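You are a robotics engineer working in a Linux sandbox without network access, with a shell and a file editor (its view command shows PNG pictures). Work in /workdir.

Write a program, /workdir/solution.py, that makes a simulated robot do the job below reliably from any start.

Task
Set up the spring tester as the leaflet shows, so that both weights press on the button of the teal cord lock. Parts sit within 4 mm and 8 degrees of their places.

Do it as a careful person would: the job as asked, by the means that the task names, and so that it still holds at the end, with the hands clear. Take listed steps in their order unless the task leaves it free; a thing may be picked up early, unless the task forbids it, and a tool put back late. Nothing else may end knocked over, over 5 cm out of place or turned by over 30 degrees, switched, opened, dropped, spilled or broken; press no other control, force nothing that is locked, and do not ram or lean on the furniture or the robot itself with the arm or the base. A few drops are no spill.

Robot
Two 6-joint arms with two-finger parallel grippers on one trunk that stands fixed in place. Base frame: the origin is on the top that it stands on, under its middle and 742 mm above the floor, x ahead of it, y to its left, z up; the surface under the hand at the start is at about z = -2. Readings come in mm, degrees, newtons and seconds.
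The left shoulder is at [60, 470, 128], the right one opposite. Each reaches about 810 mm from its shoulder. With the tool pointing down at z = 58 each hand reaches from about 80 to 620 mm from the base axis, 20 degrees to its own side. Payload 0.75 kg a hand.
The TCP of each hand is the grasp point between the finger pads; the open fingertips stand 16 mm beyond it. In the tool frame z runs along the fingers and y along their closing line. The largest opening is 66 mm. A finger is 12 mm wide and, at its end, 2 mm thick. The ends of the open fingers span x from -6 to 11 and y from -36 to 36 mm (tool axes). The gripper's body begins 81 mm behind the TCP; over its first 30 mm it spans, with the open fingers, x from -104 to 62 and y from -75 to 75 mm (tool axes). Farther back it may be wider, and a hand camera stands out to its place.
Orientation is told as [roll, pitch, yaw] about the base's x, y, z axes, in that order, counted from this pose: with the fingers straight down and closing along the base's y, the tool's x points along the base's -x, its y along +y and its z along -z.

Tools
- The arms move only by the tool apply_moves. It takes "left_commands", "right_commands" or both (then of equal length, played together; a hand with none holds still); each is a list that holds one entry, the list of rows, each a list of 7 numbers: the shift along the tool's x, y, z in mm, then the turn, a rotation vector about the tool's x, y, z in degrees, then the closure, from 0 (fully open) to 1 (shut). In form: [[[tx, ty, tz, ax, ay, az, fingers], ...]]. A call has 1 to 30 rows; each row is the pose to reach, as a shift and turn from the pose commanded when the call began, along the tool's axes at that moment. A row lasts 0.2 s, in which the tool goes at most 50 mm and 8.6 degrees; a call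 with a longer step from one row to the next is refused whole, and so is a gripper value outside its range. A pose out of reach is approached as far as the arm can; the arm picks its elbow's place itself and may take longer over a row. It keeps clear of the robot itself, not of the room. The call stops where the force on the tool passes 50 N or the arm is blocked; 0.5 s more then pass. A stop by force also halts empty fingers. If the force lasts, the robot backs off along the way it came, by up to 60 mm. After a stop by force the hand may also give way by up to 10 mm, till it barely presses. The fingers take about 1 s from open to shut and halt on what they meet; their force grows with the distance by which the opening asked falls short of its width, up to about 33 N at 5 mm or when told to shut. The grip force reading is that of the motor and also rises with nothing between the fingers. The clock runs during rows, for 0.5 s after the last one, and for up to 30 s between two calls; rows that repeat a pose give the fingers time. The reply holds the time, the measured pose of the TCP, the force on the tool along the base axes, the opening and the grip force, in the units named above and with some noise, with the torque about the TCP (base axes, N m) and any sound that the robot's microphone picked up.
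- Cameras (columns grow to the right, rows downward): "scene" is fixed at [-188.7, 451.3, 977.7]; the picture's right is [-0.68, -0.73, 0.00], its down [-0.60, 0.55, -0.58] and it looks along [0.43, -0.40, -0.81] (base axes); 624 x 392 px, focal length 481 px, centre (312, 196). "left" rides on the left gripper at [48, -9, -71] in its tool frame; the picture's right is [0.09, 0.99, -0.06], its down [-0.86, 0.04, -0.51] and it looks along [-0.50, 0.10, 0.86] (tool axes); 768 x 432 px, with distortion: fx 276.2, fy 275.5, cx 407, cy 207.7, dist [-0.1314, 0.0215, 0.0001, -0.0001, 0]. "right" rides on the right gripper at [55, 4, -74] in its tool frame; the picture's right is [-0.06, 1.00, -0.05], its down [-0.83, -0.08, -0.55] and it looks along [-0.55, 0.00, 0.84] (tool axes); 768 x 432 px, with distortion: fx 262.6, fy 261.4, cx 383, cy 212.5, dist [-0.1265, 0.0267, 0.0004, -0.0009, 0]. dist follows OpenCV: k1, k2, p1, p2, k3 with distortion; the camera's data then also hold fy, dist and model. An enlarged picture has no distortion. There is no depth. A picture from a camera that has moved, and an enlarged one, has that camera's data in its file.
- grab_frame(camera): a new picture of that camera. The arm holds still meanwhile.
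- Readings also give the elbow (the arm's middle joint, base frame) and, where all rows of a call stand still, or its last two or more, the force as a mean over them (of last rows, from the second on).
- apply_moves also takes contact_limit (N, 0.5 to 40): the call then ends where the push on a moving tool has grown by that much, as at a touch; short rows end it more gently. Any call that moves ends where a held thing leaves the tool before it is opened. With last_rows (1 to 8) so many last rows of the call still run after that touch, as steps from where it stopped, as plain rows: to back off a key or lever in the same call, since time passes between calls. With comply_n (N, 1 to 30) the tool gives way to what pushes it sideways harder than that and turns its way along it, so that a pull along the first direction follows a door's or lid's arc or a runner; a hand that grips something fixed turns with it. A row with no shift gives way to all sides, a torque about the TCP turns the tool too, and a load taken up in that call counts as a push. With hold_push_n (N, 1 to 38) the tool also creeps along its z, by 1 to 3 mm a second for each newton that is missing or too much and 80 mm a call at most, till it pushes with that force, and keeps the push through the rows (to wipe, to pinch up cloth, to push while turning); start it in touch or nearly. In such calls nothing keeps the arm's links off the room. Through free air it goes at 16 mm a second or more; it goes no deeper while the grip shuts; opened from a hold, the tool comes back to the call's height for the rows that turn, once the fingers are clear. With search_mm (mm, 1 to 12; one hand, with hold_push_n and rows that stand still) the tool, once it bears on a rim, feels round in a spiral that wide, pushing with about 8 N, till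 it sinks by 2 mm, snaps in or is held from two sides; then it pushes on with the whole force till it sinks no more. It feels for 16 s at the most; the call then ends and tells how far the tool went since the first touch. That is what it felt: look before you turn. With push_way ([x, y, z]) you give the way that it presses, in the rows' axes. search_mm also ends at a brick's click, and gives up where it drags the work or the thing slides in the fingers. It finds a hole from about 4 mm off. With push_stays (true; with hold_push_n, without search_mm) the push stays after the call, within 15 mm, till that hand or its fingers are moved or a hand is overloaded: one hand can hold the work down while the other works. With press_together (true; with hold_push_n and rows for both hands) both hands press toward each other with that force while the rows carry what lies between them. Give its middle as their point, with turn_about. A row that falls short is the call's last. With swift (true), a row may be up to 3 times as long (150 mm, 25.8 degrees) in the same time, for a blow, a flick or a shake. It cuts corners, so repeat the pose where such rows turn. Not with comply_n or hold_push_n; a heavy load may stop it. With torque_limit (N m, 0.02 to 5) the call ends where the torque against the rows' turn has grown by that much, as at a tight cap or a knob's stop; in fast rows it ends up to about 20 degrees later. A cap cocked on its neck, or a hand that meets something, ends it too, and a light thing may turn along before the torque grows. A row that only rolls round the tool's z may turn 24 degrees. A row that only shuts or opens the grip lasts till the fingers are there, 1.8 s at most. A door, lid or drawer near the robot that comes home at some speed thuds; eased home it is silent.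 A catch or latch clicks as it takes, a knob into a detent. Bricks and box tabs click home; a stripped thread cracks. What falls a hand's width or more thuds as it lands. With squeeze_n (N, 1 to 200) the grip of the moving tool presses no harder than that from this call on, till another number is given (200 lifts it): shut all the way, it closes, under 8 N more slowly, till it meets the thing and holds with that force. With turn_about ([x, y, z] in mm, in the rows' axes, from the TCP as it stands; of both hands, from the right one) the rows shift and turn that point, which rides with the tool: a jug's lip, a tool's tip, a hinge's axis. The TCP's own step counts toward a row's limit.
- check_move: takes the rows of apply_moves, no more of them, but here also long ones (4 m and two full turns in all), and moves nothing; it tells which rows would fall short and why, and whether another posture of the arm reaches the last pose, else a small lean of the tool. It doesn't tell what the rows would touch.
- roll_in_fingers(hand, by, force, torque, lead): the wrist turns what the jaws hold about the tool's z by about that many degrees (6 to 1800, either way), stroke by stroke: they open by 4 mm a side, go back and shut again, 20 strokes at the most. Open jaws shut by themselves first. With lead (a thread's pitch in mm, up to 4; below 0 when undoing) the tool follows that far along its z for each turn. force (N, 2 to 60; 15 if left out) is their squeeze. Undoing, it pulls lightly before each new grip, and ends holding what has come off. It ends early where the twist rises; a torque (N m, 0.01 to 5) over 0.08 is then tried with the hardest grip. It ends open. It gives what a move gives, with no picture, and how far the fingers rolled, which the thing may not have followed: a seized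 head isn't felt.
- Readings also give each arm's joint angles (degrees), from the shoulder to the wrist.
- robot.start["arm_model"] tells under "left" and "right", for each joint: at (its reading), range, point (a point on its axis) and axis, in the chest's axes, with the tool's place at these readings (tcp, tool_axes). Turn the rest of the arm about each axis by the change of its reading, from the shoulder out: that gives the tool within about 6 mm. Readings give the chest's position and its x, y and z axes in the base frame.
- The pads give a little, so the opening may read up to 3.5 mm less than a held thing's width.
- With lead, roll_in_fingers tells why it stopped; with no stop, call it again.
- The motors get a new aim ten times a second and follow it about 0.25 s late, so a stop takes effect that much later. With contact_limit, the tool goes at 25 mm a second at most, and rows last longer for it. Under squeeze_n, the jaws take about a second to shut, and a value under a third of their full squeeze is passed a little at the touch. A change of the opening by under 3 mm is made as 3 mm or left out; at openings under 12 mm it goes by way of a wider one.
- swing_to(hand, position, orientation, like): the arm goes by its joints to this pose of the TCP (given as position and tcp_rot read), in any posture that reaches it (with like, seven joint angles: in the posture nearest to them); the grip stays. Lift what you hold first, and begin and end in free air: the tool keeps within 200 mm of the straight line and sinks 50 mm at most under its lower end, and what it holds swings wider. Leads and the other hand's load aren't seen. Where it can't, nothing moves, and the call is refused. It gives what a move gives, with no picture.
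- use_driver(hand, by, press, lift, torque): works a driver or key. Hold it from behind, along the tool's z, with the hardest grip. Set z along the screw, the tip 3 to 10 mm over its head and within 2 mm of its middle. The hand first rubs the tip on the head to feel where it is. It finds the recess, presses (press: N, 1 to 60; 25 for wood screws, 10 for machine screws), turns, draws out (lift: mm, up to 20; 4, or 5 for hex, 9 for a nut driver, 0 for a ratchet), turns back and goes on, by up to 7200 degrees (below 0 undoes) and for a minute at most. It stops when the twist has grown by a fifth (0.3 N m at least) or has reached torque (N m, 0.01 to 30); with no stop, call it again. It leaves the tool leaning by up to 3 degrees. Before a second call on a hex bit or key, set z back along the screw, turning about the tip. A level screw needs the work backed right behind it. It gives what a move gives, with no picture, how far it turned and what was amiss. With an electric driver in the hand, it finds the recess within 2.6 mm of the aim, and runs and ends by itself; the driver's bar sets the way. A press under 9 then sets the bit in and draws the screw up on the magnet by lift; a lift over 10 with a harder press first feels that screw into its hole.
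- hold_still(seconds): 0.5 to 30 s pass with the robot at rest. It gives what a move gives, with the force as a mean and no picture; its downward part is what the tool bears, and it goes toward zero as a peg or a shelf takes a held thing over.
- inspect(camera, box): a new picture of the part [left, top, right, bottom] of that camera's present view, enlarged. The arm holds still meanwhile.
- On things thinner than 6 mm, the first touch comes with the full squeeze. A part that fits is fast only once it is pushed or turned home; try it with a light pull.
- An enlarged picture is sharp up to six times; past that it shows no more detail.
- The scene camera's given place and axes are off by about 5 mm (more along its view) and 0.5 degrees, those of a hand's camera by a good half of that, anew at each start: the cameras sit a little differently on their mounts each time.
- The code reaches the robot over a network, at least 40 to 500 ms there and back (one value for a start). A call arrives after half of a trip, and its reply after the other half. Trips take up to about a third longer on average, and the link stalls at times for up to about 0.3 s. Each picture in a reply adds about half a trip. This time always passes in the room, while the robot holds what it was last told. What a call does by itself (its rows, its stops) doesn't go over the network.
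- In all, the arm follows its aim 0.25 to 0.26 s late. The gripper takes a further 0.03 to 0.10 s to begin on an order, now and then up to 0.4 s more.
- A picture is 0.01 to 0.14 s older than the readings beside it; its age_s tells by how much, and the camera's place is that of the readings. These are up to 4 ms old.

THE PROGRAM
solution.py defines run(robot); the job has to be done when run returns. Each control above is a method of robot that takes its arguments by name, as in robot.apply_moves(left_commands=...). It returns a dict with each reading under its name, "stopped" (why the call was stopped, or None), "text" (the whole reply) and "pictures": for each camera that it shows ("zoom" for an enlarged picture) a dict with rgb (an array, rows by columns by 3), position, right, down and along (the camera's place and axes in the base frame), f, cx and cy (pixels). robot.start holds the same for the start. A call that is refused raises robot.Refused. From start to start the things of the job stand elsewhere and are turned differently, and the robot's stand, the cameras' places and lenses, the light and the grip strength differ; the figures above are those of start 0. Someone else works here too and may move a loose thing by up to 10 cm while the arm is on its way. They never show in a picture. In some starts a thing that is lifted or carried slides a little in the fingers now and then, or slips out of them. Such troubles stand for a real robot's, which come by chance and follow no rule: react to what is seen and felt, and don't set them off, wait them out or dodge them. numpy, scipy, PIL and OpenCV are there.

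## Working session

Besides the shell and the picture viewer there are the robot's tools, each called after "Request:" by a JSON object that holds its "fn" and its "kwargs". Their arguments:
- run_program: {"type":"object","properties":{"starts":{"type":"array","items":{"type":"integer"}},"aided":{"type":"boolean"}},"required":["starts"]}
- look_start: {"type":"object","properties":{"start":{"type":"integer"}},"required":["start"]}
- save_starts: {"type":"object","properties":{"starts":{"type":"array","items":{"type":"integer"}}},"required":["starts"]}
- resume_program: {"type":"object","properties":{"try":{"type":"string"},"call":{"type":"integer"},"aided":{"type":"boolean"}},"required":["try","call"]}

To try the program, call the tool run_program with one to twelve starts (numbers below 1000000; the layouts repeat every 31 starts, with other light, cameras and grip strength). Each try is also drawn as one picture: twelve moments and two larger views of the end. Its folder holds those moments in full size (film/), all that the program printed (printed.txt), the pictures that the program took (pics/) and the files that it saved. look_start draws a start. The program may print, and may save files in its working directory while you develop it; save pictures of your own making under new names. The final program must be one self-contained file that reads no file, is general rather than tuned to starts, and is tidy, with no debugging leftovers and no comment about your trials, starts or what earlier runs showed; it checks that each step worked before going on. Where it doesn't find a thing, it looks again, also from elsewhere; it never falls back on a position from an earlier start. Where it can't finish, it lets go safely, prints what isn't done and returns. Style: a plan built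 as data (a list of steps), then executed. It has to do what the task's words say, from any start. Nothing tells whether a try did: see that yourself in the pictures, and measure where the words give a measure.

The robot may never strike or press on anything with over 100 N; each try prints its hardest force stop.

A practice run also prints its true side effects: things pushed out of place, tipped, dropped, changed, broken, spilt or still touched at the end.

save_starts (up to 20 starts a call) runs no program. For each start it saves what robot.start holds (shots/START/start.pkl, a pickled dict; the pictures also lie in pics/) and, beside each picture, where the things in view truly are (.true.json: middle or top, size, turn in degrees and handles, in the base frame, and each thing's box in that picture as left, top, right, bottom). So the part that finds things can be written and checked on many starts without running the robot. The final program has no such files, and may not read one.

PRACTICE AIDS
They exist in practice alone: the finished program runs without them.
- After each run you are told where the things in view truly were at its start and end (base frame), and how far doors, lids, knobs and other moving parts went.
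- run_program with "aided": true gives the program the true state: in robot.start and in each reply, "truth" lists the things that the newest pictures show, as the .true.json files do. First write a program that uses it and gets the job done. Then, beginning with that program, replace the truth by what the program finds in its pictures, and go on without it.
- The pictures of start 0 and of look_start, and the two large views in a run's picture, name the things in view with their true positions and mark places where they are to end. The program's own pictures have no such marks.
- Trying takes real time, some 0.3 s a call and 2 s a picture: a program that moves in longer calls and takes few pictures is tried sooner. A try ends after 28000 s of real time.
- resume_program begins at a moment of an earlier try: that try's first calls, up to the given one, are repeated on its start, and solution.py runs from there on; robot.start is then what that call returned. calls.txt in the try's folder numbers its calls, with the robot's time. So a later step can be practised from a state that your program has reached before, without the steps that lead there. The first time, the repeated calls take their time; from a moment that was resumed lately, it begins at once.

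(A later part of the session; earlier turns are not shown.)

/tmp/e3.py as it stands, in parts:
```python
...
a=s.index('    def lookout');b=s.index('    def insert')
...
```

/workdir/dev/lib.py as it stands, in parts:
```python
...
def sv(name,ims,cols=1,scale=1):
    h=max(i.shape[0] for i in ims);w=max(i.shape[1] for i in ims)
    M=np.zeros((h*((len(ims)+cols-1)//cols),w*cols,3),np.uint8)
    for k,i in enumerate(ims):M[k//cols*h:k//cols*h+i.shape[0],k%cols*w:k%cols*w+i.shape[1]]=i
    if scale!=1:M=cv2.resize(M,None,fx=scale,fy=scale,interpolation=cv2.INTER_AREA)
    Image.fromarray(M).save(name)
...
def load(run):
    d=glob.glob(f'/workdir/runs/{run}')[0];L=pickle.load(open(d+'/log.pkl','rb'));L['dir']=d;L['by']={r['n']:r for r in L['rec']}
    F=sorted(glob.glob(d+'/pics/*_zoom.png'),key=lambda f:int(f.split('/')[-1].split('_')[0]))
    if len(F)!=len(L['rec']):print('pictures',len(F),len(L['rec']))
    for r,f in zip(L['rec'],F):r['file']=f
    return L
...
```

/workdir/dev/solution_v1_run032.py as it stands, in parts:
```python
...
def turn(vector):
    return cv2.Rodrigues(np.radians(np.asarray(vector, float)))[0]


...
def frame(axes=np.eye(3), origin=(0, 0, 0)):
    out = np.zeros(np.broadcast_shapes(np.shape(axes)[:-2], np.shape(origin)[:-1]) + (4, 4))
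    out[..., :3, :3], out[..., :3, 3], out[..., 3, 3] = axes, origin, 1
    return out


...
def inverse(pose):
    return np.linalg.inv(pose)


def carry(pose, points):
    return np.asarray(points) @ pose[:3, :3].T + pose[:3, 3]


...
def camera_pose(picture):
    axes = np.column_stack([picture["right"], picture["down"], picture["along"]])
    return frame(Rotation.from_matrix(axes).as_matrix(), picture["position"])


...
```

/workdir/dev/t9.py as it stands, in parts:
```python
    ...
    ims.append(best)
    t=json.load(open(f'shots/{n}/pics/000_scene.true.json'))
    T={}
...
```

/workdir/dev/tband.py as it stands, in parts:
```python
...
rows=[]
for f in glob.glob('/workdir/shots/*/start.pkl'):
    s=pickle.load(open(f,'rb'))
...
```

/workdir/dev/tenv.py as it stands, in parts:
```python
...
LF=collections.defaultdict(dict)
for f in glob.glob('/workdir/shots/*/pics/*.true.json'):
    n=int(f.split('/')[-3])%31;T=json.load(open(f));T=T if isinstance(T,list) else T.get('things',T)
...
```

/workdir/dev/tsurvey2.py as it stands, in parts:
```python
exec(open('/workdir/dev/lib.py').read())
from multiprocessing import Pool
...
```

```bash
cd /workdir && cat > dev/leafpics.py <<'E'
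exec(open('/workdir/dev/lib.py').read())
out=[]
for d in sorted(glob.glob('/workdir/shots/*')):
    s=pickle.load(open(d+'/start.pkl','rb'));p=s['pictures']['scene']
    T=json.load(open(d+'/pics/000_scene.true.json'));T=T if isinstance(T,list) else T['things']
    for x in T:
        if x['name']=='leaflet' and x['centre'][1]>-300:
            P=frame(turn((x['yaw']+90)*Z),x['centre'])
            c=carry(P,np.array([[40,210,132],[40,-210,132],[-96,-210,-132],[-96,210,-132]],float))
            l=carry(inverse(camera_pose(p)),c);u=l[:,:2]/l[:,2:]*p['f']+(p['cx'],p['cy'])
            im=cv2.warpPerspective(np.array(p['rgb'],'u1'),cv2.getPerspectiveTransform(u.astype('f4'),np.float32([[0,0],[260,0],[260,185],[0,185]])),(260,185),flags=cv2.INTER_CUBIC)
            q=(im.mean(2)>90).mean();cv2.putText(im,d.split('/')[-1],(200,16),0,.5,(255,0,0),1);out.append((q,im))
out.sort(key=lambda o:-o[0]);sv('v/a.png',[o[1] for o in out[:30]],6)
E
python3 dev/leafpics.py
```

```text
(no output)
```

View /workdir/v/a.png

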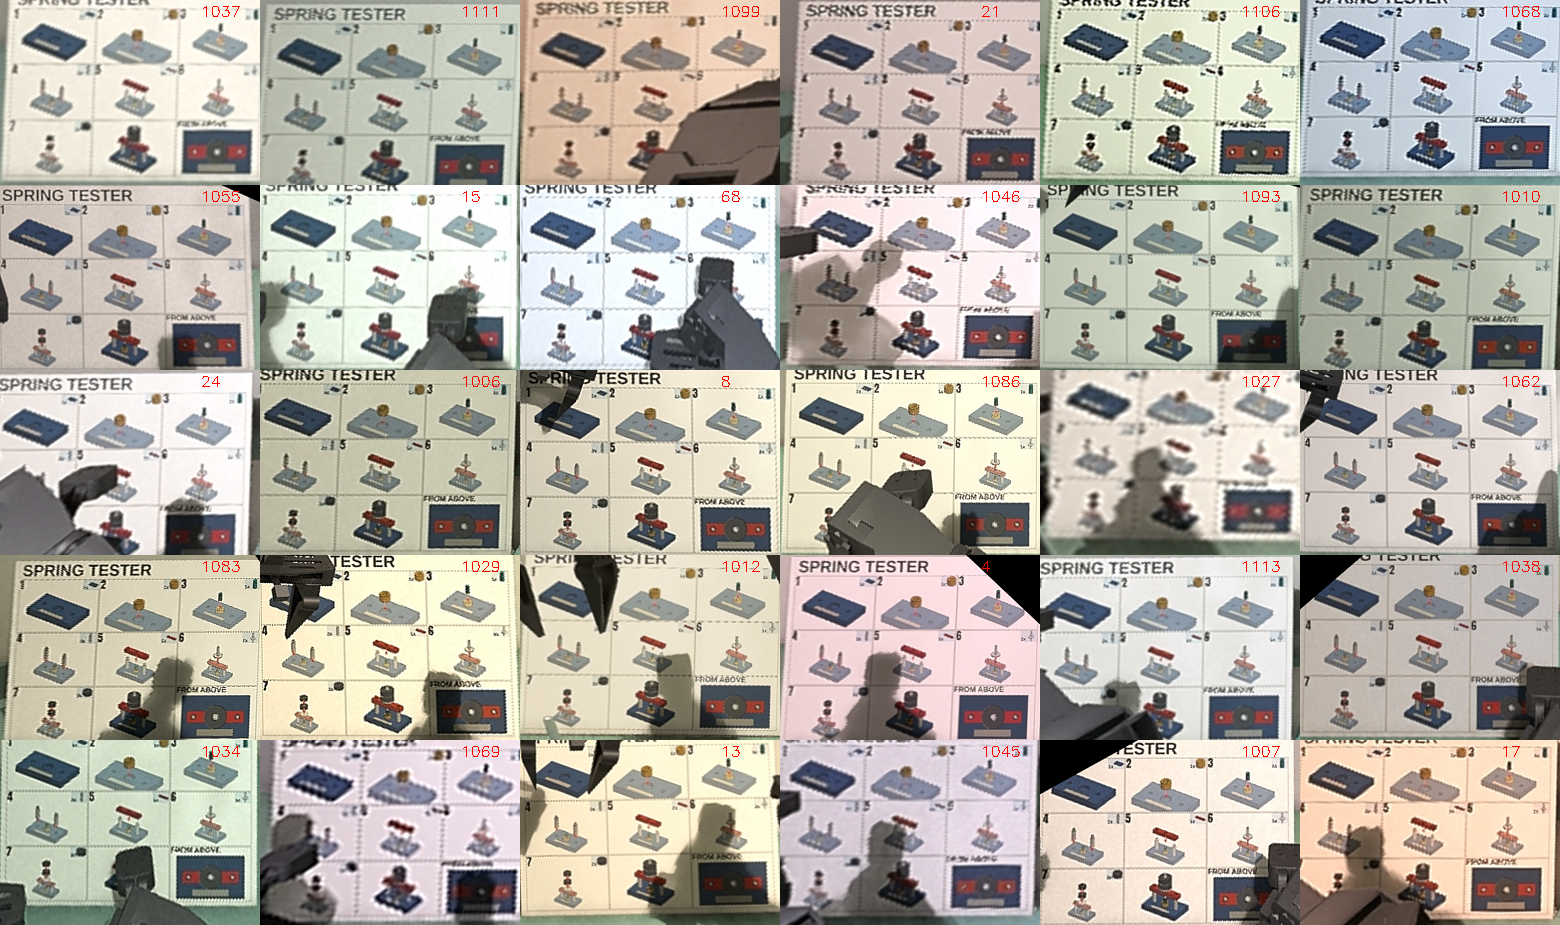

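Request:
{"fn": "run_program", "kwargs": {"starts": [2070,2071,2072,2073,2074,2075,2076,2100,2122,500013,731200,918277]}}

```text
start 2070: the program ran to its end; ended at 1176 s after 551 calls; force stops 0; side effects: none; picture: runs/054_start2070/film.png
truly, at the start (base frame, mm): tester base middle [208.0, 85.0, 8.0], turned -17.0 degrees; brass nest middle [132.0, -58.0, 7.0], turned 60.0 degrees; cord lock middle [359.0, 190.0, 4.0], turned -79.0 degrees; tester post middle [186.0, 271.0, 41.0], turned 80.0 degrees; tester post middle [234.0, 285.0, 41.0], turned -50.0 degrees; guide bridge middle [337.0, -192.0, 6.0], turned 88.0 degrees; push rod middle [328.0, -3.0, 45.0], turned 89.0 degrees; ring weight middle [335.0, -66.0, 8.0], turned -11.0 degrees; ring weight middle [210.0, -40.0, 8.0], turned -68.0 degrees; tester rack middle [222.0, 238.0, 10.0], turned -73.0 degrees; teal lock button middle [357.0, 202.0, 4.0], slid to -0.0 (shut 0.0, open 4.0); leaflet middle [568.0, 135.0, 132.0], turned -92.0 degrees
truly, at the end (base frame, mm): tester base middle [208.0, 85.0, 8.0], turned -17.0 degrees; brass nest middle [208.0, 85.0, 19.0], turned 73.0 degrees; cord lock middle [208.0, 84.0, 27.0], turned 87.0 degrees; tester post middle [248.0, 72.0, 37.0], turned 77.0 degrees; tester post middle [168.0, 97.0, 37.0], turned -82.0 degrees; guide bridge middle [208.0, 85.0, 64.0], turned 163.0 degrees; push rod middle [208.0, 86.0, 86.0], turned 64.0 degrees; ring weight middle [207.0, 87.0, 108.0], turned 5.0 degrees; ring weight middle [207.0, 86.0, 90.0], turned -71.0 degrees; large lock barrel middle [304.0, -455.0, 25.0], turned -65.0 degrees; large lock barrel middle [337.0, -474.0, 25.0], turned -20.0 degrees; large lock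 barrel middle [271.0, -436.0, 25.0], turned -5.0 degrees; barrel rack middle [304.0, -455.0, 8.0], turned -30.0 degrees; tester rack middle [222.0, 239.0, 10.0], turned -72.0 degrees; leaflet middle [635.0, -579.0, 132.0], turned -82.0 degrees
truly, parts that move: teal lock button slides from 0 (shut) to 4 (open) mm: -0 at the start, -0 to 1.2 on the way, 1.2 at the end
The spring tester is set up.

start 2071: the program ran to its end; ended at 866 s after 503 calls; force stops 0; side effects: none; picture: runs/054_start2071/film.png
truly, at the start (base frame, mm): tester base middle [204.0, -1.0, 7.0], turned -35.0 degrees; brass nest middle [66.0, -151.0, 6.0], turned -121.0 degrees; cord lock middle [359.0, -44.0, 3.0], turned -43.0 degrees; tester post middle [177.0, 286.0, 40.0], turned 0.0 degrees; tester post middle [224.0, 303.0, 40.0], turned 117.0 degrees; guide bridge middle [323.0, -226.0, 5.0], turned -119.0 degrees; push rod middle [177.0, 139.0, 43.0], turned -26.0 degrees; ring weight middle [44.0, -201.0, 7.0], turned 98.0 degrees; ring weight middle [296.0, 127.0, 7.0], turned -98.0 degrees; teal lock button middle [351.0, -37.0, 3.0], slid to -0.0 (shut 0.0, open 4.0); leaflet middle [543.0, 114.0, 130.0], turned -96.0 degrees; tester rack middle [215.0, 255.0, 9.0], turned -70.0 degrees; large lock barrel middle [286.0, -365.0, 23.0], turned -59.0 degrees; large lock barrel middle [290.0, -403.0, 23.0], turned -119.0 degrees; barrel rack middle [290.0, -403.0, 7.0], turned -84.0 degrees
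truly, at the end (base frame, mm): tester base middle [204.0, -1.0, 7.0], turned -35.0 degrees; brass nest middle [204.0, -1.0, 18.0], turned -136.0 degrees; cord lock middle [204.0, -1.0, 25.0], turned -19.0 degrees; tester post middle [238.0, -24.0, 36.0], turned 80.0 degrees; tester post middle [169.0, 23.0, 36.0], turned 78.0 degrees; guide bridge middle [204.0, 0.0, 63.0], turned -35.0 degrees; push rod middle [204.0, 0.0, 84.0], turned -36.0 degrees; ring weight middle [204.0, 0.0, 107.0], turned 126.0 degrees; ring weight middle [204.0, 1.0, 89.0], turned -121.0 degrees; large lock barrel middle [294.0, -441.0, 23.0], turned -74.0 degrees; large lock barrel middle [290.0, -403.0, 23.0], turned -119.0 degrees; large lock barrel middle [286.0, -365.0, 23.0], turned -59.0 degrees; barrel rack middle [290.0, -403.0, 7.0], turned -84.0 degrees; leaflet middle [550.0, -551.0, 130.0], turned -59.0 degrees; tester rack middle [215.0, 255.0, 9.0], turned -70.0 degrees; leaflet middle [543.0, 114.0, 130.0], turned -96.0 degrees
truly, parts that move: teal lock button slides from 0 (shut) to 4 (open) mm: -0 at the start, -0 to 1.2 on the way, 1.2 at the end
The spring tester is set up.

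start 2072: the program ran to its end; ended at 1304 s after 607 calls; force stops 0; side effects: none; picture: runs/054_start2072/film.png
truly, at the start (base frame, mm): tester base middle [359.0, 100.0, 3.0], turned -43.0 degrees; brass nest middle [339.0, -103.0, 2.0], turned -135.0 degrees; cord lock middle [259.0, 418.0, -1.0], turned -26.0 degrees; tester post middle [390.0, 311.0, 36.0], turned 116.0 degrees; tester post middle [439.0, 304.0, 36.0], turned -162.0 degrees; guide bridge middle [199.0, 3.0, 1.0], turned -128.0 degrees; push rod middle [128.0, 221.0, 40.0], turned 177.0 degrees; ring weight middle [120.0, -178.0, 3.0], turned 68.0 degrees; ring weight middle [401.0, -116.0, 3.0], turned -56.0 degrees; leaflet middle [461.0, -512.0, 127.0], turned -110.0 degrees; large lock barrel middle [188.0, -316.0, 20.0], turned -39.0 degrees; teal lock button middle [248.0, 423.0, -1.0], slid to -0.0 (shut 0.0, open 4.0); tester rack middle [408.0, 266.0, 5.0], turned -98.0 degrees; large lock barrel middle [163.0, -287.0, 20.0], turned -84.0 degrees; barrel rack middle [163.0, -287.0, 3.0], turned -49.0 degrees; large lock barrel middle [138.0, -259.0, 20.0], turned -24.0 degrees
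truly, at the end (base frame, mm): tester base middle [359.0, 100.0, 3.0], turned -43.0 degrees; brass nest middle [359.0, 99.0, 14.0], turned -121.0 degrees; cord lock middle [359.0, 99.0, 22.0], turned -74.0 degrees; tester post middle [389.0, 71.0, 32.0], turned 99.0 degrees; tester post middle [328.0, 129.0, 32.0], turned 163.0 degrees; guide bridge middle [359.0, 100.0, 59.0], turned -43.0 degrees; push rod middle [360.0, 100.0, 80.0], turned -159.0 degrees; ring weight middle [360.0, 100.0, 103.0], turned 13.0 degrees; ring weight middle [360.0, 100.0, 85.0], turned -12.0 degrees; leaflet middle [461.0, -512.0, 127.0], turned -110.0 degrees; large lock barrel middle [188.0, -316.0, 20.0], turned -39.0 degrees; tester rack middle [408.0, 266.0, 5.0], turned -98.0 degrees; large lock barrel middle [163.0, -287.0, 20.0], turned -84.0 degrees; barrel rack middle [163.0, -287.0, 3.0], turned -49.0 degrees; large lock barrel middle [138.0, -259.0, 20.0], turned -24.0 degrees; teal lock button middle [359.0, 99.0, 32.0], slid to 1.2 (shut 0.0, open 4.0)
truly, parts that move: teal lock button slides from 0 (shut) to 4 (open) mm: -0 at the start, -0 to 1.2 on the way, 1.2 at the end
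The spring tester is set up.

start 2073: the program ran to its end; ended at 980 s after 525 calls; force stops 0; side effects: none; picture: runs/054_start2073/film.png
truly, at the start (base frame, mm): tester base middle [328.0, 33.0, 6.0], turned -39.0 degrees; brass nest middle [283.0, 192.0, 5.0], turned -54.0 degrees; cord lock middle [331.0, 144.0, 2.0], turned 169.0 degrees; tester post middle [170.0, 351.0, 39.0], turned -57.0 degrees; tester post middle [219.0, 343.0, 39.0], turned -90.0 degrees; guide bridge middle [230.0, -206.0, 4.0], turned 68.0 degrees; push rod middle [386.0, 203.0, 42.0], turned 74.0 degrees; ring weight middle [25.0, -102.0, 6.0], turned -69.0 degrees; ring weight middle [357.0, -108.0, 6.0], turned 106.0 degrees; teal lock button middle [343.0, 142.0, 2.0], slid to -0.0 (shut 0.0, open 4.0); leaflet middle [569.0, 95.0, 129.0], turned -96.0 degrees; tester rack middle [189.0, 306.0, 8.0], turned -98.0 degrees; large lock barrel middle [184.0, -315.0, 22.0], turned -42.0 degrees; large lock barrel middle [199.0, -350.0, 22.0], turned -102.0 degrees; barrel rack middle [199.0, -350.0, 6.0], turned -67.0 degrees; large lock barrel middle [213.0, -385.0, 22.0], turned -57.0 degrees
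truly, at the end (base frame, mm): tester base middle [328.0, 33.0, 6.0], turned -39.0 degrees; brass nest middle [328.0, 32.0, 17.0], turned -50.0 degrees; cord lock middle [328.0, 33.0, 24.0], turned -54.0 degrees; tester post middle [361.0, 7.0, 35.0], turned 34.0 degrees; tester post middle [295.0, 59.0, 35.0], turned -120.0 degrees; guide bridge middle [328.0, 34.0, 62.0], turned 141.0 degrees; push rod middle [328.0, 34.0, 83.0], turned 51.0 degrees; ring weight middle [329.0, 35.0, 106.0], turned -153.0 degrees; ring weight middle [329.0, 35.0, 88.0], turned 111.0 degrees; leaflet middle [434.0, -558.0, 129.0], turned -85.0 degrees; large lock barrel middle [213.0, -385.0, 22.0], turned -57.0 degrees; large lock barrel middle [199.0, -350.0, 22.0], turned -102.0 degrees; barrel rack middle [199.0, -350.0, 6.0], turned -67.0 degrees; large lock barrel middle [184.0, -315.0, 22.0], turned -42.0 degrees; tester rack middle [189.0, 306.0, 8.0], turned -98.0 degrees
truly, parts that move: teal lock button slides from 0 (shut) to 4 (open) mm: -0 at the start, -0 to 1.5 on the way, 1.2 at the end
The spring tester is set up.

start 2074: the program ran to its end; ended at 913 s after 490 calls; force stops 0; side effects: none; picture: runs/054_start2074/film.png
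truly, at the start (base frame, mm): tester base middle [310.0, 67.0, 2.0], turned -102.0 degrees; brass nest middle [235.0, -28.0, 1.0], turned -9.0 degrees; cord lock middle [190.0, -30.0, -2.0], turned -106.0 degrees; tester post middle [236.0, 310.0, 35.0], turned -47.0 degrees; tester post middle [269.0, 273.0, 35.0], turned -37.0 degrees; guide bridge middle [304.0, -242.0, 0.0], turned 75.0 degrees; push rod middle [134.0, 97.0, 38.0], turned 92.0 degrees; ring weight middle [225.0, -175.0, 2.0], turned -44.0 degrees; ring weight middle [296.0, -56.0, 2.0], turned -55.0 degrees; leaflet middle [570.0, -28.0, 125.0], turned -81.0 degrees; tester rack middle [221.0, 264.0, 4.0], turned -139.0 degrees
truly, at the end (base frame, mm): tester base middle [310.0, 67.0, 2.0], turned -102.0 degrees; brass nest middle [310.0, 67.0, 13.0], turned -1.0 degrees; cord lock middle [310.0, 67.0, 20.0], turned 33.0 degrees; tester post middle [301.0, 26.0, 31.0], turned -69.0 degrees; tester post middle [319.0, 109.0, 31.0], turned -45.0 degrees; guide bridge middle [310.0, 67.0, 58.0], turned 78.0 degrees; push rod middle [309.0, 68.0, 79.0], turned 112.0 degrees; ring weight middle [309.0, 67.0, 102.0], turned -85.0 degrees; ring weight middle [309.0, 68.0, 84.0], turned -6.0 degrees; large lock barrel middle [235.0, -475.0, 18.0], turned -83.0 degrees; large lock barrel middle [260.0, -503.0, 18.0], turned -38.0 degrees; barrel rack middle [235.0, -475.0, 2.0], turned -48.0 degrees; tester rack middle [221.0, 265.0, 4.0], turned -138.0 degrees; leaflet middle [513.0, -644.0, 125.0], turned -108.0 degrees
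truly, parts that move: teal lock button slides from 0 (shut) to 4 (open) mm: -0 at the start, -0 to 1.2 on the way, 1.2 at the end
The spring tester is set up.

start 2075: the program ran to its end; ended at 929 s after 479 calls; force stops 0; side effects: none; picture: runs/054_start2075/film.png
truly, at the start (base frame, mm): tester base middle [209.0, 52.0, 2.0], turned -96.0 degrees; brass nest middle [282.0, -138.0, 1.0], turned 82.0 degrees; cord lock middle [387.0, 103.0, -2.0], turned -35.0 degrees; tester post middle [252.0, 241.0, 35.0], turned -30.0 degrees; tester post middle [302.0, 239.0, 35.0], turned 133.0 degrees; guide bridge middle [166.0, -168.0, 0.0], turned 106.0 degrees; push rod middle [169.0, 315.0, 38.0], turned 38.0 degrees; ring weight middle [367.0, -109.0, 2.0], turned -95.0 degrees; ring weight middle [404.0, -162.0, 2.0], turned 133.0 degrees; teal lock button middle [378.0, 109.0, -2.0], slid to -0.0 (shut 0.0, open 4.0); leaflet middle [535.0, 86.0, 125.0], turned -80.0 degrees; tester rack middle [275.0, 198.0, 4.0], turned -92.0 degrees; large lock barrel middle [280.0, -395.0, 18.0], turned -74.0 degrees; large lock barrel middle [274.0, -433.0, 18.0], turned -134.0 degrees; barrel rack middle [274.0, -433.0, 2.0], turned -99.0 degrees
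truly, at the end (base frame, mm): tester base middle [209.0, 52.0, 2.0], turned -96.0 degrees; brass nest middle [209.0, 52.0, 13.0], turned 97.0 degrees; cord lock middle [209.0, 51.0, 20.0], turned 98.0 degrees; tester post middle [205.0, 10.0, 31.0], turned -48.0 degrees; tester post middle [214.0, 94.0, 31.0], turned 115.0 degrees; guide bridge middle [209.0, 53.0, 58.0], turned 84.0 degrees; push rod middle [209.0, 53.0, 79.0], turned 52.0 degrees; ring weight middle [209.0, 53.0, 102.0], turned -72.0 degrees; ring weight middle [209.0, 54.0, 84.0], turned 159.0 degrees; large lock barrel middle [280.0, -395.0, 18.0], turned -74.0 degrees; large lock barrel middle [274.0, -433.0, 18.0], turned -134.0 degrees; large lock barrel middle [268.0, -470.0, 18.0], turned -89.0 degrees; barrel rack middle [274.0, -433.0, 2.0], turned -99.0 degrees; tester rack middle [275.0, 198.0, 4.0], turned -92.0 degrees; leaflet middle [603.0, -546.0, 125.0], turned -77.0 degrees
truly, parts that move: teal lock button slides from 0 (shut) to 4 (open) mm: -0 at the start, -0 to 1.3 on the way, 1.3 at the end
The spring tester is set up.

start 2076: the program ran to its end; ended at 939 s after 518 calls; force stops 0; side effects: none; picture: runs/054_start2076/film.png
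truly, at the start (base frame, mm): tester base middle [197.0, 9.0, 0.0], turned -138.0 degrees; brass nest middle [216.0, -206.0, -1.0], turned 16.0 degrees; cord lock middle [335.0, 314.0, -4.0], turned -110.0 degrees; tester post middle [329.0, 213.0, 33.0], turned -134.0 degrees; tester post middle [378.0, 208.0, 33.0], turned 168.0 degrees; guide bridge middle [182.0, -295.0, -2.0], turned -105.0 degrees; push rod middle [229.0, 349.0, 36.0], turned 88.0 degrees; ring weight middle [367.0, -130.0, 0.0], turned -98.0 degrees; ring weight middle [347.0, -220.0, 0.0], turned 127.0 degrees; large lock barrel middle [369.0, -468.0, 16.0], turned -50.0 degrees; large lock barrel middle [350.0, -435.0, 16.0], turned -95.0 degrees; large lock barrel middle [331.0, -402.0, 16.0], turned -35.0 degrees; barrel rack middle [350.0, -435.0, 0.0], turned -60.0 degrees; leaflet middle [597.0, -621.0, 123.0], turned -84.0 degrees; teal lock button middle [339.0, 325.0, -4.0], slid to -0.0 (shut 0.0, open 4.0); tester rack middle [349.0, 168.0, 2.0], turned -96.0 degrees
truly, at the end (base frame, mm): tester base middle [197.0, 9.0, 0.0], turned -138.0 degrees; brass nest middle [197.0, 9.0, 11.0], turned 15.0 degrees; cord lock middle [197.0, 9.0, 18.0], turned 71.0 degrees; tester post middle [166.0, -19.0, 29.0], turned -177.0 degrees; tester post middle [229.0, 37.0, 29.0], turned 141.0 degrees; guide bridge middle [197.0, 9.0, 56.0], turned -138.0 degrees; push rod middle [198.0, 10.0, 77.0], turned 8.0 degrees; ring weight middle [198.0, 10.0, 82.0], turned -75.0 degrees; ring weight middle [199.0, 10.0, 100.0], turned 164.0 degrees; large lock barrel middle [331.0, -402.0, 16.0], turned -35.0 degrees; large lock barrel middle [350.0, -435.0, 16.0], turned -95.0 degrees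; large lock barrel middle [369.0, -468.0, 16.0], turned -50.0 degrees; barrel rack middle [350.0, -435.0, 0.0], turned -60.0 degrees; tester rack middle [349.0, 168.0, 2.0], turned -95.0 degrees; leaflet middle [597.0, -621.0, 123.0], turned -84.0 degrees
truly, parts that move: teal lock button slides from 0 (shut) to 4 (open) mm: -0 at the start, -0 to 1.3 on the way, 1.3 at the end
The spring tester is set up.

start 2100: the program ran to its end; ended at 1144 s after 557 calls; force stops 0; side effects: none; picture: runs/054_start2100/film.png
truly, at the start (base frame, mm): tester base middle [327.0, 0.0, 2.0], turned 160.0 degrees; brass nest middle [228.0, -193.0, 1.0], turned 76.0 degrees; cord lock middle [255.0, 106.0, -2.0], turned -77.0 degrees; tester post middle [236.0, 262.0, 35.0], turned 125.0 degrees; tester post middle [284.0, 276.0, 35.0], turned -7.0 degrees; guide bridge middle [164.0, 0.0, 0.0], turned -160.0 degrees; push rod middle [82.0, 82.0, 39.0], turned 108.0 degrees; ring weight middle [230.0, 72.0, 2.0], turned 97.0 degrees; ring weight middle [432.0, -247.0, 2.0], turned 112.0 degrees; tester rack middle [272.0, 229.0, 4.0], turned -73.0 degrees; leaflet middle [538.0, 188.0, 126.0], turned -74.0 degrees; teal lock button middle [252.0, 117.0, -2.0], slid to -0.0 (shut 0.0, open 4.0); large lock barrel middle [309.0, -366.0, 19.0], turned -18.0 degrees; large lock barrel middle [337.0, -392.0, 19.0], turned -78.0 degrees; barrel rack middle [337.0, -392.0, 2.0], turned -43.0 degrees; large lock barrel middle [365.0, -418.0, 19.0], turned -33.0 degrees
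truly, at the end (base frame, mm): tester base middle [327.0, 0.0, 2.0], turned 160.0 degrees; brass nest middle [326.0, -1.0, 13.0], turned 83.0 degrees; cord lock middle [327.0, 0.0, 21.0], turned 114.0 degrees; tester post middle [288.0, 14.0, 31.0], turned 103.0 degrees; tester post middle [367.0, -15.0, 31.0], turned -29.0 degrees; guide bridge middle [328.0, 0.0, 58.0], turned -20.0 degrees; push rod middle [328.0, 0.0, 80.0], turned 70.0 degrees; ring weight middle [328.0, 0.0, 84.0], turned 59.0 degrees; ring weight middle [329.0, 1.0, 102.0], turned 136.0 degrees; large lock barrel middle [337.0, -392.0, 19.0], turned -78.0 degrees; large lock barrel middle [365.0, -418.0, 19.0], turned -33.0 degrees; large lock barrel middle [309.0, -366.0, 19.0], turned -18.0 degrees; barrel rack middle [337.0, -392.0, 2.0], turned -43.0 degrees; tester rack middle [271.0, 230.0, 4.0], turned -74.0 degrees; leaflet middle [538.0, 188.0, 126.0], turned -74.0 degrees; leaflet middle [629.0, -551.0, 126.0], turned -52.0 degrees
truly, parts that move: teal lock button slides from 0 (shut) to 4 (open) mm: -0 at the start, -0 to 1.3 on the way, 1.3 at the end
The spring tester is set up.

start 2122: the program crashed; ended at 1483 s after 517 calls; force stops 0; side effects: none; picture: runs/054_start2122/film.png
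truly, at the start (base frame, mm): tester base middle [142.0, 212.0, -1.0], turned 163.0 degrees; brass nest middle [58.0, 273.0, -2.0], turned 68.0 degrees; cord lock middle [154.0, 67.0, -5.0], turned 168.0 degrees; tester post middle [288.0, 412.0, 32.0], turned 129.0 degrees; tester post middle [337.0, 408.0, 32.0], turned 7.0 degrees; guide bridge middle [223.0, -118.0, -3.0], turned 154.0 degrees; push rod middle [281.0, 131.0, 36.0], turned 142.0 degrees; ring weight middle [312.0, 258.0, -1.0], turned 161.0 degrees; ring weight middle [281.0, 4.0, -1.0], turned 163.0 degrees; leaflet middle [375.0, -515.0, 123.0], turned -73.0 degrees; tester rack middle [309.0, 368.0, 1.0], turned -94.0 degrees; large lock barrel middle [136.0, -278.0, 16.0], turned -92.0 degrees; barrel rack middle [119.0, -312.0, -1.0], turned -117.0 degrees
truly, at the end (base frame, mm): tester base middle [142.0, 212.0, -1.0], turned 163.0 degrees; brass nest middle [143.0, 212.0, 10.0], turned 82.0 degrees; tester post middle [288.0, 412.0, 32.0], turned 129.0 degrees; tester post middle [337.0, 408.0, 32.0], turned 7.0 degrees; guide bridge middle [223.0, -118.0, -3.0], turned 154.0 degrees; push rod middle [281.0, 131.0, 36.0], turned 142.0 degrees; ring weight middle [312.0, 258.0, -1.0], turned 161.0 degrees; ring weight middle [281.0, 4.0, -1.0], turned 163.0 degrees; leaflet middle [375.0, -515.0, 123.0], turned -73.0 degrees; tester rack middle [309.0, 368.0, 1.0], turned -94.0 degrees; large lock barrel middle [136.0, -278.0, 16.0], turned -92.0 degrees; leaflet middle [538.0, 110.0, 123.0], turned -95.0 degrees; barrel rack middle [119.0, -312.0, -1.0], turned -117.0 degrees
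truly, parts that move: teal lock button slides from 0 (shut) to 4 (open) mm: -0 at the start, -0 to -0 on the way, -0 at the end
Traceback (most recent call last):
  File "solution.py", line 1487, in run
    if not attempt(job, step):
           ~~~~~~~^^^^^^^^^^^
  File "solution.py", line 1477, in attempt
    step.action(job, *step.details)
    ~~~~~~~~~~~^^^^^^^^^^^^^^^^^^^^
  File "solution.py", line 1412, in fit
    thing, move = self.approach()
                  ~~~~~~~~~~~~~^^
  File "solution.py", line 1240, in approach
    thing, move = self.choose(travel=0.002 * max(looks ** 3, 1))
                  ~~~~~~~~~~~^^^^^^^^^^^^^^^^^^^^^^^^^^^^^^^^^^^
  File "solution.py", line 1228, in choose
    parts = [thing for thing in parts if norm((thing.middle() - self.goal()[:3, 3])[:2]) < 60] or parts
                                               ~~~~~~~~~~~~^^
  File "solution.py", line 525, in middle
    return carry(self.pose, self.shape.middle)
  File "solution.py", line 76, in carry
    return np.asarray(points) @ pose[:3, :3].T + pose[:3, 3]
                                ~~~~^^^^^^^^
TypeError: 'NoneType' object is not subscriptable

start 500013: the program ran to its end; ended at 966 s after 509 calls; force stops 0; side effects: none; picture: runs/054_start500013/film.png
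truly, at the start (base frame, mm): tester base middle [142.0, 212.0, -1.0], turned 163.0 degrees; brass nest middle [58.0, 273.0, -2.0], turned 68.0 degrees; cord lock middle [154.0, 67.0, -5.0], turned 168.0 degrees; tester post middle [288.0, 412.0, 32.0], turned 129.0 degrees; tester post middle [338.0, 408.0, 32.0], turned 7.0 degrees; guide bridge middle [223.0, -118.0, -3.0], turned 154.0 degrees; push rod middle [281.0, 131.0, 36.0], turned 142.0 degrees; ring weight middle [312.0, 258.0, -1.0], turned 161.0 degrees; ring weight middle [281.0, 4.0, -1.0], turned 163.0 degrees; tester rack middle [309.0, 368.0, 1.0], turned -94.0 degrees; leaflet middle [538.0, 110.0, 123.0], turned -95.0 degrees
truly, at the end (base frame, mm): tester base middle [142.0, 212.0, -1.0], turned 163.0 degrees; brass nest middle [142.0, 212.0, 10.0], turned -173.0 degrees; cord lock middle [142.0, 212.0, 18.0], turned 58.0 degrees; tester post middle [102.0, 224.0, 28.0], turned -33.0 degrees; tester post middle [183.0, 199.0, 28.0], turned -35.0 degrees; guide bridge middle [143.0, 212.0, 55.0], turned -17.0 degrees; push rod middle [143.0, 213.0, 76.0], turned 36.0 degrees; ring weight middle [143.0, 213.0, 81.0], turned 129.0 degrees; ring weight middle [143.0, 214.0, 99.0], turned 162.0 degrees; leaflet middle [375.0, -516.0, 123.0], turned -73.0 degrees; tester rack middle [309.0, 369.0, 1.0], turned -94.0 degrees; teal lock button middle [142.0, 212.0, 28.0], slid to 1.2 (shut 0.0, open 4.0)
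truly, parts that move: teal lock button slides from 0 (shut) to 4 (open) mm: -0 at the start, -0 to 1.2 on the way, 1.2 at the end
The spring tester is set up.

start 731200: the program ran to its end; ended at 1128 s after 606 calls; force stops 0; side effects: none; picture: runs/054_start731200/film.png
truly, at the start (base frame, mm): tester base middle [162.0, 150.0, 1.0], turned 31.0 degrees; brass nest middle [187.0, -9.0, 0.0], turned 154.0 degrees; cord lock middle [408.0, 285.0, -2.0], turned -40.0 degrees; tester post middle [284.0, 374.0, 34.0], turned -172.0 degrees; tester post middle [316.0, 335.0, 34.0], turned -42.0 degrees; guide bridge middle [281.0, 9.0, -1.0], turned -120.0 degrees; push rod middle [361.0, -50.0, 38.0], turned 13.0 degrees; ring weight middle [363.0, 140.0, 1.0], turned 1.0 degrees; ring weight middle [240.0, -158.0, 1.0], turned 88.0 degrees; leaflet middle [547.0, 4.0, 125.0], turned -102.0 degrees; teal lock button middle [399.0, 292.0, -2.0], slid to -0.0 (shut 0.0, open 4.0); tester rack middle [267.0, 328.0, 3.0], turned -141.0 degrees; large lock barrel middle [244.0, -307.0, 18.0], turned -121.0 degrees; large lock barrel middle [212.0, -328.0, 18.0], turned 179.0 degrees; barrel rack middle [212.0, -328.0, 1.0], turned -146.0 degrees; large lock barrel middle [181.0, -349.0, 18.0], turned -136.0 degrees
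truly, at the end (base frame, mm): tester base middle [162.0, 150.0, 1.0], turned 31.0 degrees; brass nest middle [162.0, 150.0, 12.0], turned 167.0 degrees; cord lock middle [162.0, 150.0, 20.0], turned 1.0 degrees; tester post middle [198.0, 172.0, 30.0], turned 143.0 degrees; tester post middle [126.0, 128.0, 30.0], turned -96.0 degrees; guide bridge middle [162.0, 150.0, 57.0], turned -149.0 degrees; push rod middle [162.0, 151.0, 79.0], turned -25.0 degrees; ring weight middle [161.0, 151.0, 83.0], turned -13.0 degrees; ring weight middle [161.0, 151.0, 101.0], turned -162.0 degrees; leaflet middle [408.0, -554.0, 125.0], turned -118.0 degrees; large lock barrel middle [244.0, -307.0, 18.0], turned -121.0 degrees; large lock barrel middle [212.0, -328.0, 18.0], turned 179.0 degrees; tester rack middle [267.0, 329.0, 3.0], turned -140.0 degrees; large lock barrel middle [181.0, -349.0, 18.0], turned -136.0 degrees; barrel rack middle [212.0, -328.0, 1.0], turned -146.0 degrees; teal lock button middle [162.0, 150.0, 30.0], slid to 1.2 (shut 0.0, open 4.0)
truly, parts that move: teal lock button slides from 0 (shut) to 4 (open) mm: -0 at the start, -0 to 1.2 on the way, 1.2 at the end
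nest into the base's pocket: the left arm stopped: stopped in row 8 (left hand): the held thing left the tool; the commanded pose is now the measured one
second weight onto the rod: the left arm stopped: stopped in row 8 (left hand): the held thing left the tool; the commanded pose is now the measured one
second weight onto the rod: the left arm stopped: stopped in row 8 (left hand): the held thing left the tool; the commanded pose is now the measured one
The spring tester is set up.

start 918277: the program ran to its end; ended at 1238 s after 662 calls; force stops 0; side effects: none; picture: runs/054_start918277/film.png
truly, at the start (base frame, mm): tester base middle [359.0, 100.0, 3.0], turned -43.0 degrees; brass nest middle [339.0, -103.0, 2.0], turned -135.0 degrees; cord lock middle [258.0, 418.0, -1.0], turned -26.0 degrees; tester post middle [390.0, 311.0, 36.0], turned 116.0 degrees; tester post middle [439.0, 304.0, 36.0], turned -162.0 degrees; guide bridge middle [199.0, 3.0, 1.0], turned -128.0 degrees; push rod middle [128.0, 221.0, 40.0], turned 177.0 degrees; ring weight middle [121.0, -178.0, 3.0], turned 68.0 degrees; ring weight middle [401.0, -116.0, 3.0], turned -56.0 degrees; teal lock button middle [248.0, 423.0, -1.0], slid to -0.0 (shut 0.0, open 4.0); tester rack middle [408.0, 266.0, 5.0], turned -98.0 degrees; leaflet middle [581.0, 119.0, 127.0], turned -98.0 degrees; large lock barrel middle [138.0, -259.0, 20.0], turned -24.0 degrees; large lock barrel middle [163.0, -287.0, 20.0], turned -84.0 degrees; barrel rack middle [163.0, -287.0, 3.0], turned -49.0 degrees; large lock barrel middle [188.0, -316.0, 20.0], turned -39.0 degrees
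truly, at the end (base frame, mm): tester base middle [359.0, 100.0, 3.0], turned -43.0 degrees; brass nest middle [359.0, 100.0, 14.0], turned -165.0 degrees; cord lock middle [359.0, 100.0, 22.0], turned -30.0 degrees; tester post middle [389.0, 71.0, 32.0], turned 97.0 degrees; tester post middle [328.0, 129.0, 32.0], turned 162.0 degrees; guide bridge middle [359.0, 100.0, 59.0], turned -43.0 degrees; push rod middle [359.0, 101.0, 80.0], turned -167.0 degrees; ring weight middle [359.0, 102.0, 103.0], turned 18.0 degrees; ring weight middle [359.0, 102.0, 85.0], turned -9.0 degrees; leaflet middle [461.0, -512.0, 127.0], turned -110.0 degrees; large lock barrel middle [188.0, -316.0, 20.0], turned -39.0 degrees; tester rack middle [408.0, 266.0, 5.0], turned -98.0 degrees; large lock barrel middle [163.0, -287.0, 20.0], turned -84.0 degrees; barrel rack middle [163.0, -287.0, 3.0], turned -49.0 degrees; large lock barrel middle [138.0, -259.0, 20.0], turned -24.0 degrees; teal lock button middle [359.0, 100.0, 32.0], slid to 1.3 (shut 0.0, open 4.0)
truly, parts that move: teal lock button slides from 0 (shut) to 4 (open) mm: -0 at the start, -0 to 1.3 on the way, 1.3 at the end
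nest into the base's pocket: the right arm stopped: stopped in row 6 (right hand): the held thing left the tool; the commanded pose is now the measured one
The spring tester is set up.
```

View /workdir/runs/054_start2122/film.png

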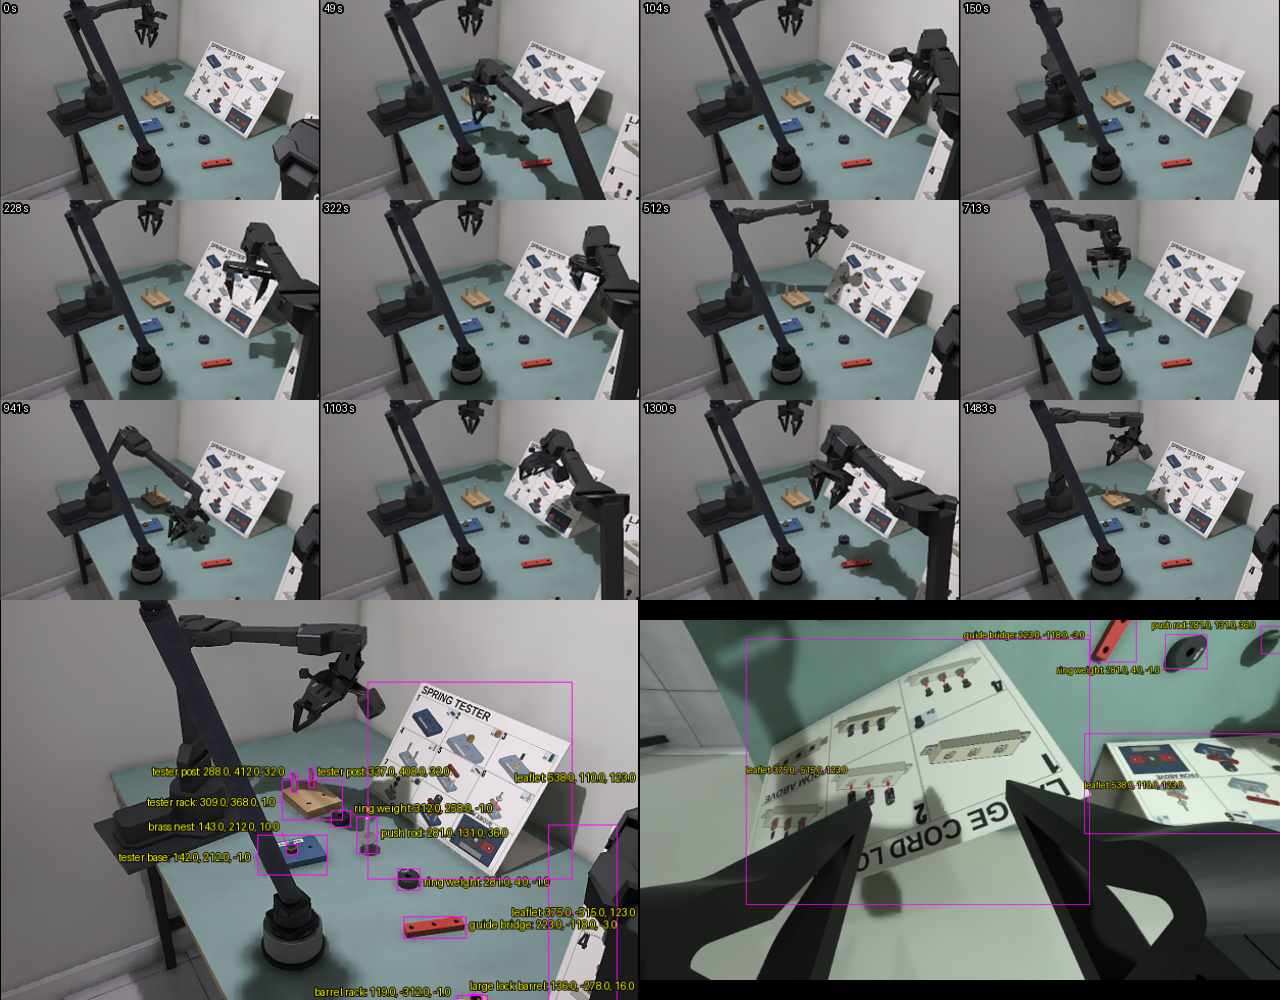

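```bash
cd /workdir; ls runs/054_start2122/pics | wc -l; ls runs/054_start2122/pics | head -12; cat runs/054_start2122/pics/000_left.json; echo; cat runs/054_start2122/pics/000_right.json; echo; tail -30 runs/054_start2122/calls.txt | cut -c1-160
```

```text
590
000_left.json
000_left.png
000_right.json
000_right.png
000_scene.json
000_scene.png
009_zoom.json
009_zoom.png
012_zoom.json
012_zoom.png
013_zoom.json
013_zoom.png
{"position": [283.8, 475.3, 329.6], "right": [-0.0892, 0.996, 0.0005], "down": [0.7882, 0.0702, 0.6114], "along": [0.6089, 0.0549, -0.7913], "f": 286.4, "cx": 402.1, "cy": 203.5, "fy": 286.0, "dist": [-0.1175, 0.0304, -0.0004, 0.0012, 0], "model": "radial", "age_s": 0.03}
{"position": [245.7, -462.8, 271.3], "right": [0.1085, 0.9935, 0.0364], "down": [0.8659, -0.1125, 0.4874], "along": [0.4883, -0.0213, -0.8725], "f": 261.0, "cx": 369.0, "cy": 212.4, "fy": 261.0, "dist": [-0.0647, 0.0209, -0.0004, 0.0015, 0], "model": "radial", "age_s": 0.047}
488 1354.2 s inspect
489 1372.5 s apply_moves
490 1379.3 s apply_moves
491 1381.8 s apply_moves
492 1383.1 s hold_still
493 1383.3 s inspect
494 1383.8 s inspect
495 1390.2 s inspect
496 1396.5 s inspect
497 1402.7 s inspect
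498 1412.2 s apply_moves
499 1413.4 s hold_still
500 1413.8 s inspect
501 1414.2 s inspect
502 1414.8 s inspect
503 1415.4 s inspect
504 1423.2 s inspect
505 1430.0 s inspect
506 1436.9 s inspect
507 1449.3 s apply_moves
508 1453.7 s apply_moves
509 1458.0 s apply_moves
510 1459.3 s hold_still
511 1459.5 s inspect
512 1460.0 s inspect
513 1460.8 s inspect
514 1461.9 s inspect
515 1468.0 s inspect
516 1475.1 s inspect
517 1482.4 s inspect
```

```bash
cd /workdir && cat > dev/wides.py <<'E'
exec(open('/workdir/dev/lib.py').read())
d='/workdir/runs/'+sys.argv[1]
F=sorted(glob.glob(d+'/pics/*_zoom.png'),key=lambda f:int(f.split('/')[-1].split('_')[0]))
W=[f for f in F if json.load(open(f[:-3]+'json'))['f']<330]
print(len(F),len(W),[f.split('/')[-1][:3] for f in W])
ims=[]
for f in W[int(sys.argv[2]):int(sys.argv[3])]:
    im=np.array(Image.open(f).convert('RGB'));cv2.putText(im,f.split('/')[-1][:3],(5,40),0,1.3,(255,255,0),3);ims.append(im)
sv('v/a.png',ims,4,.5)
E
python3 dev/wides.py 054_start2122 -16 999
```

```text
292 55 ['009', '012', '018', '024', '029', '034', '039', '045', '051', '058', '067', '073', '079', '084', '090', '096', '101', '105', '111', '134', '153', '162', '176', '185', '192', '201', '208', '218', '225', '236', '242', '250', '257', '267', '275', '283', '294', '302', '309', '317', '325', '333', '448', '457', '469', '479', '493', '502', '512', '521', '529', '537', '549', '556', '568']
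```

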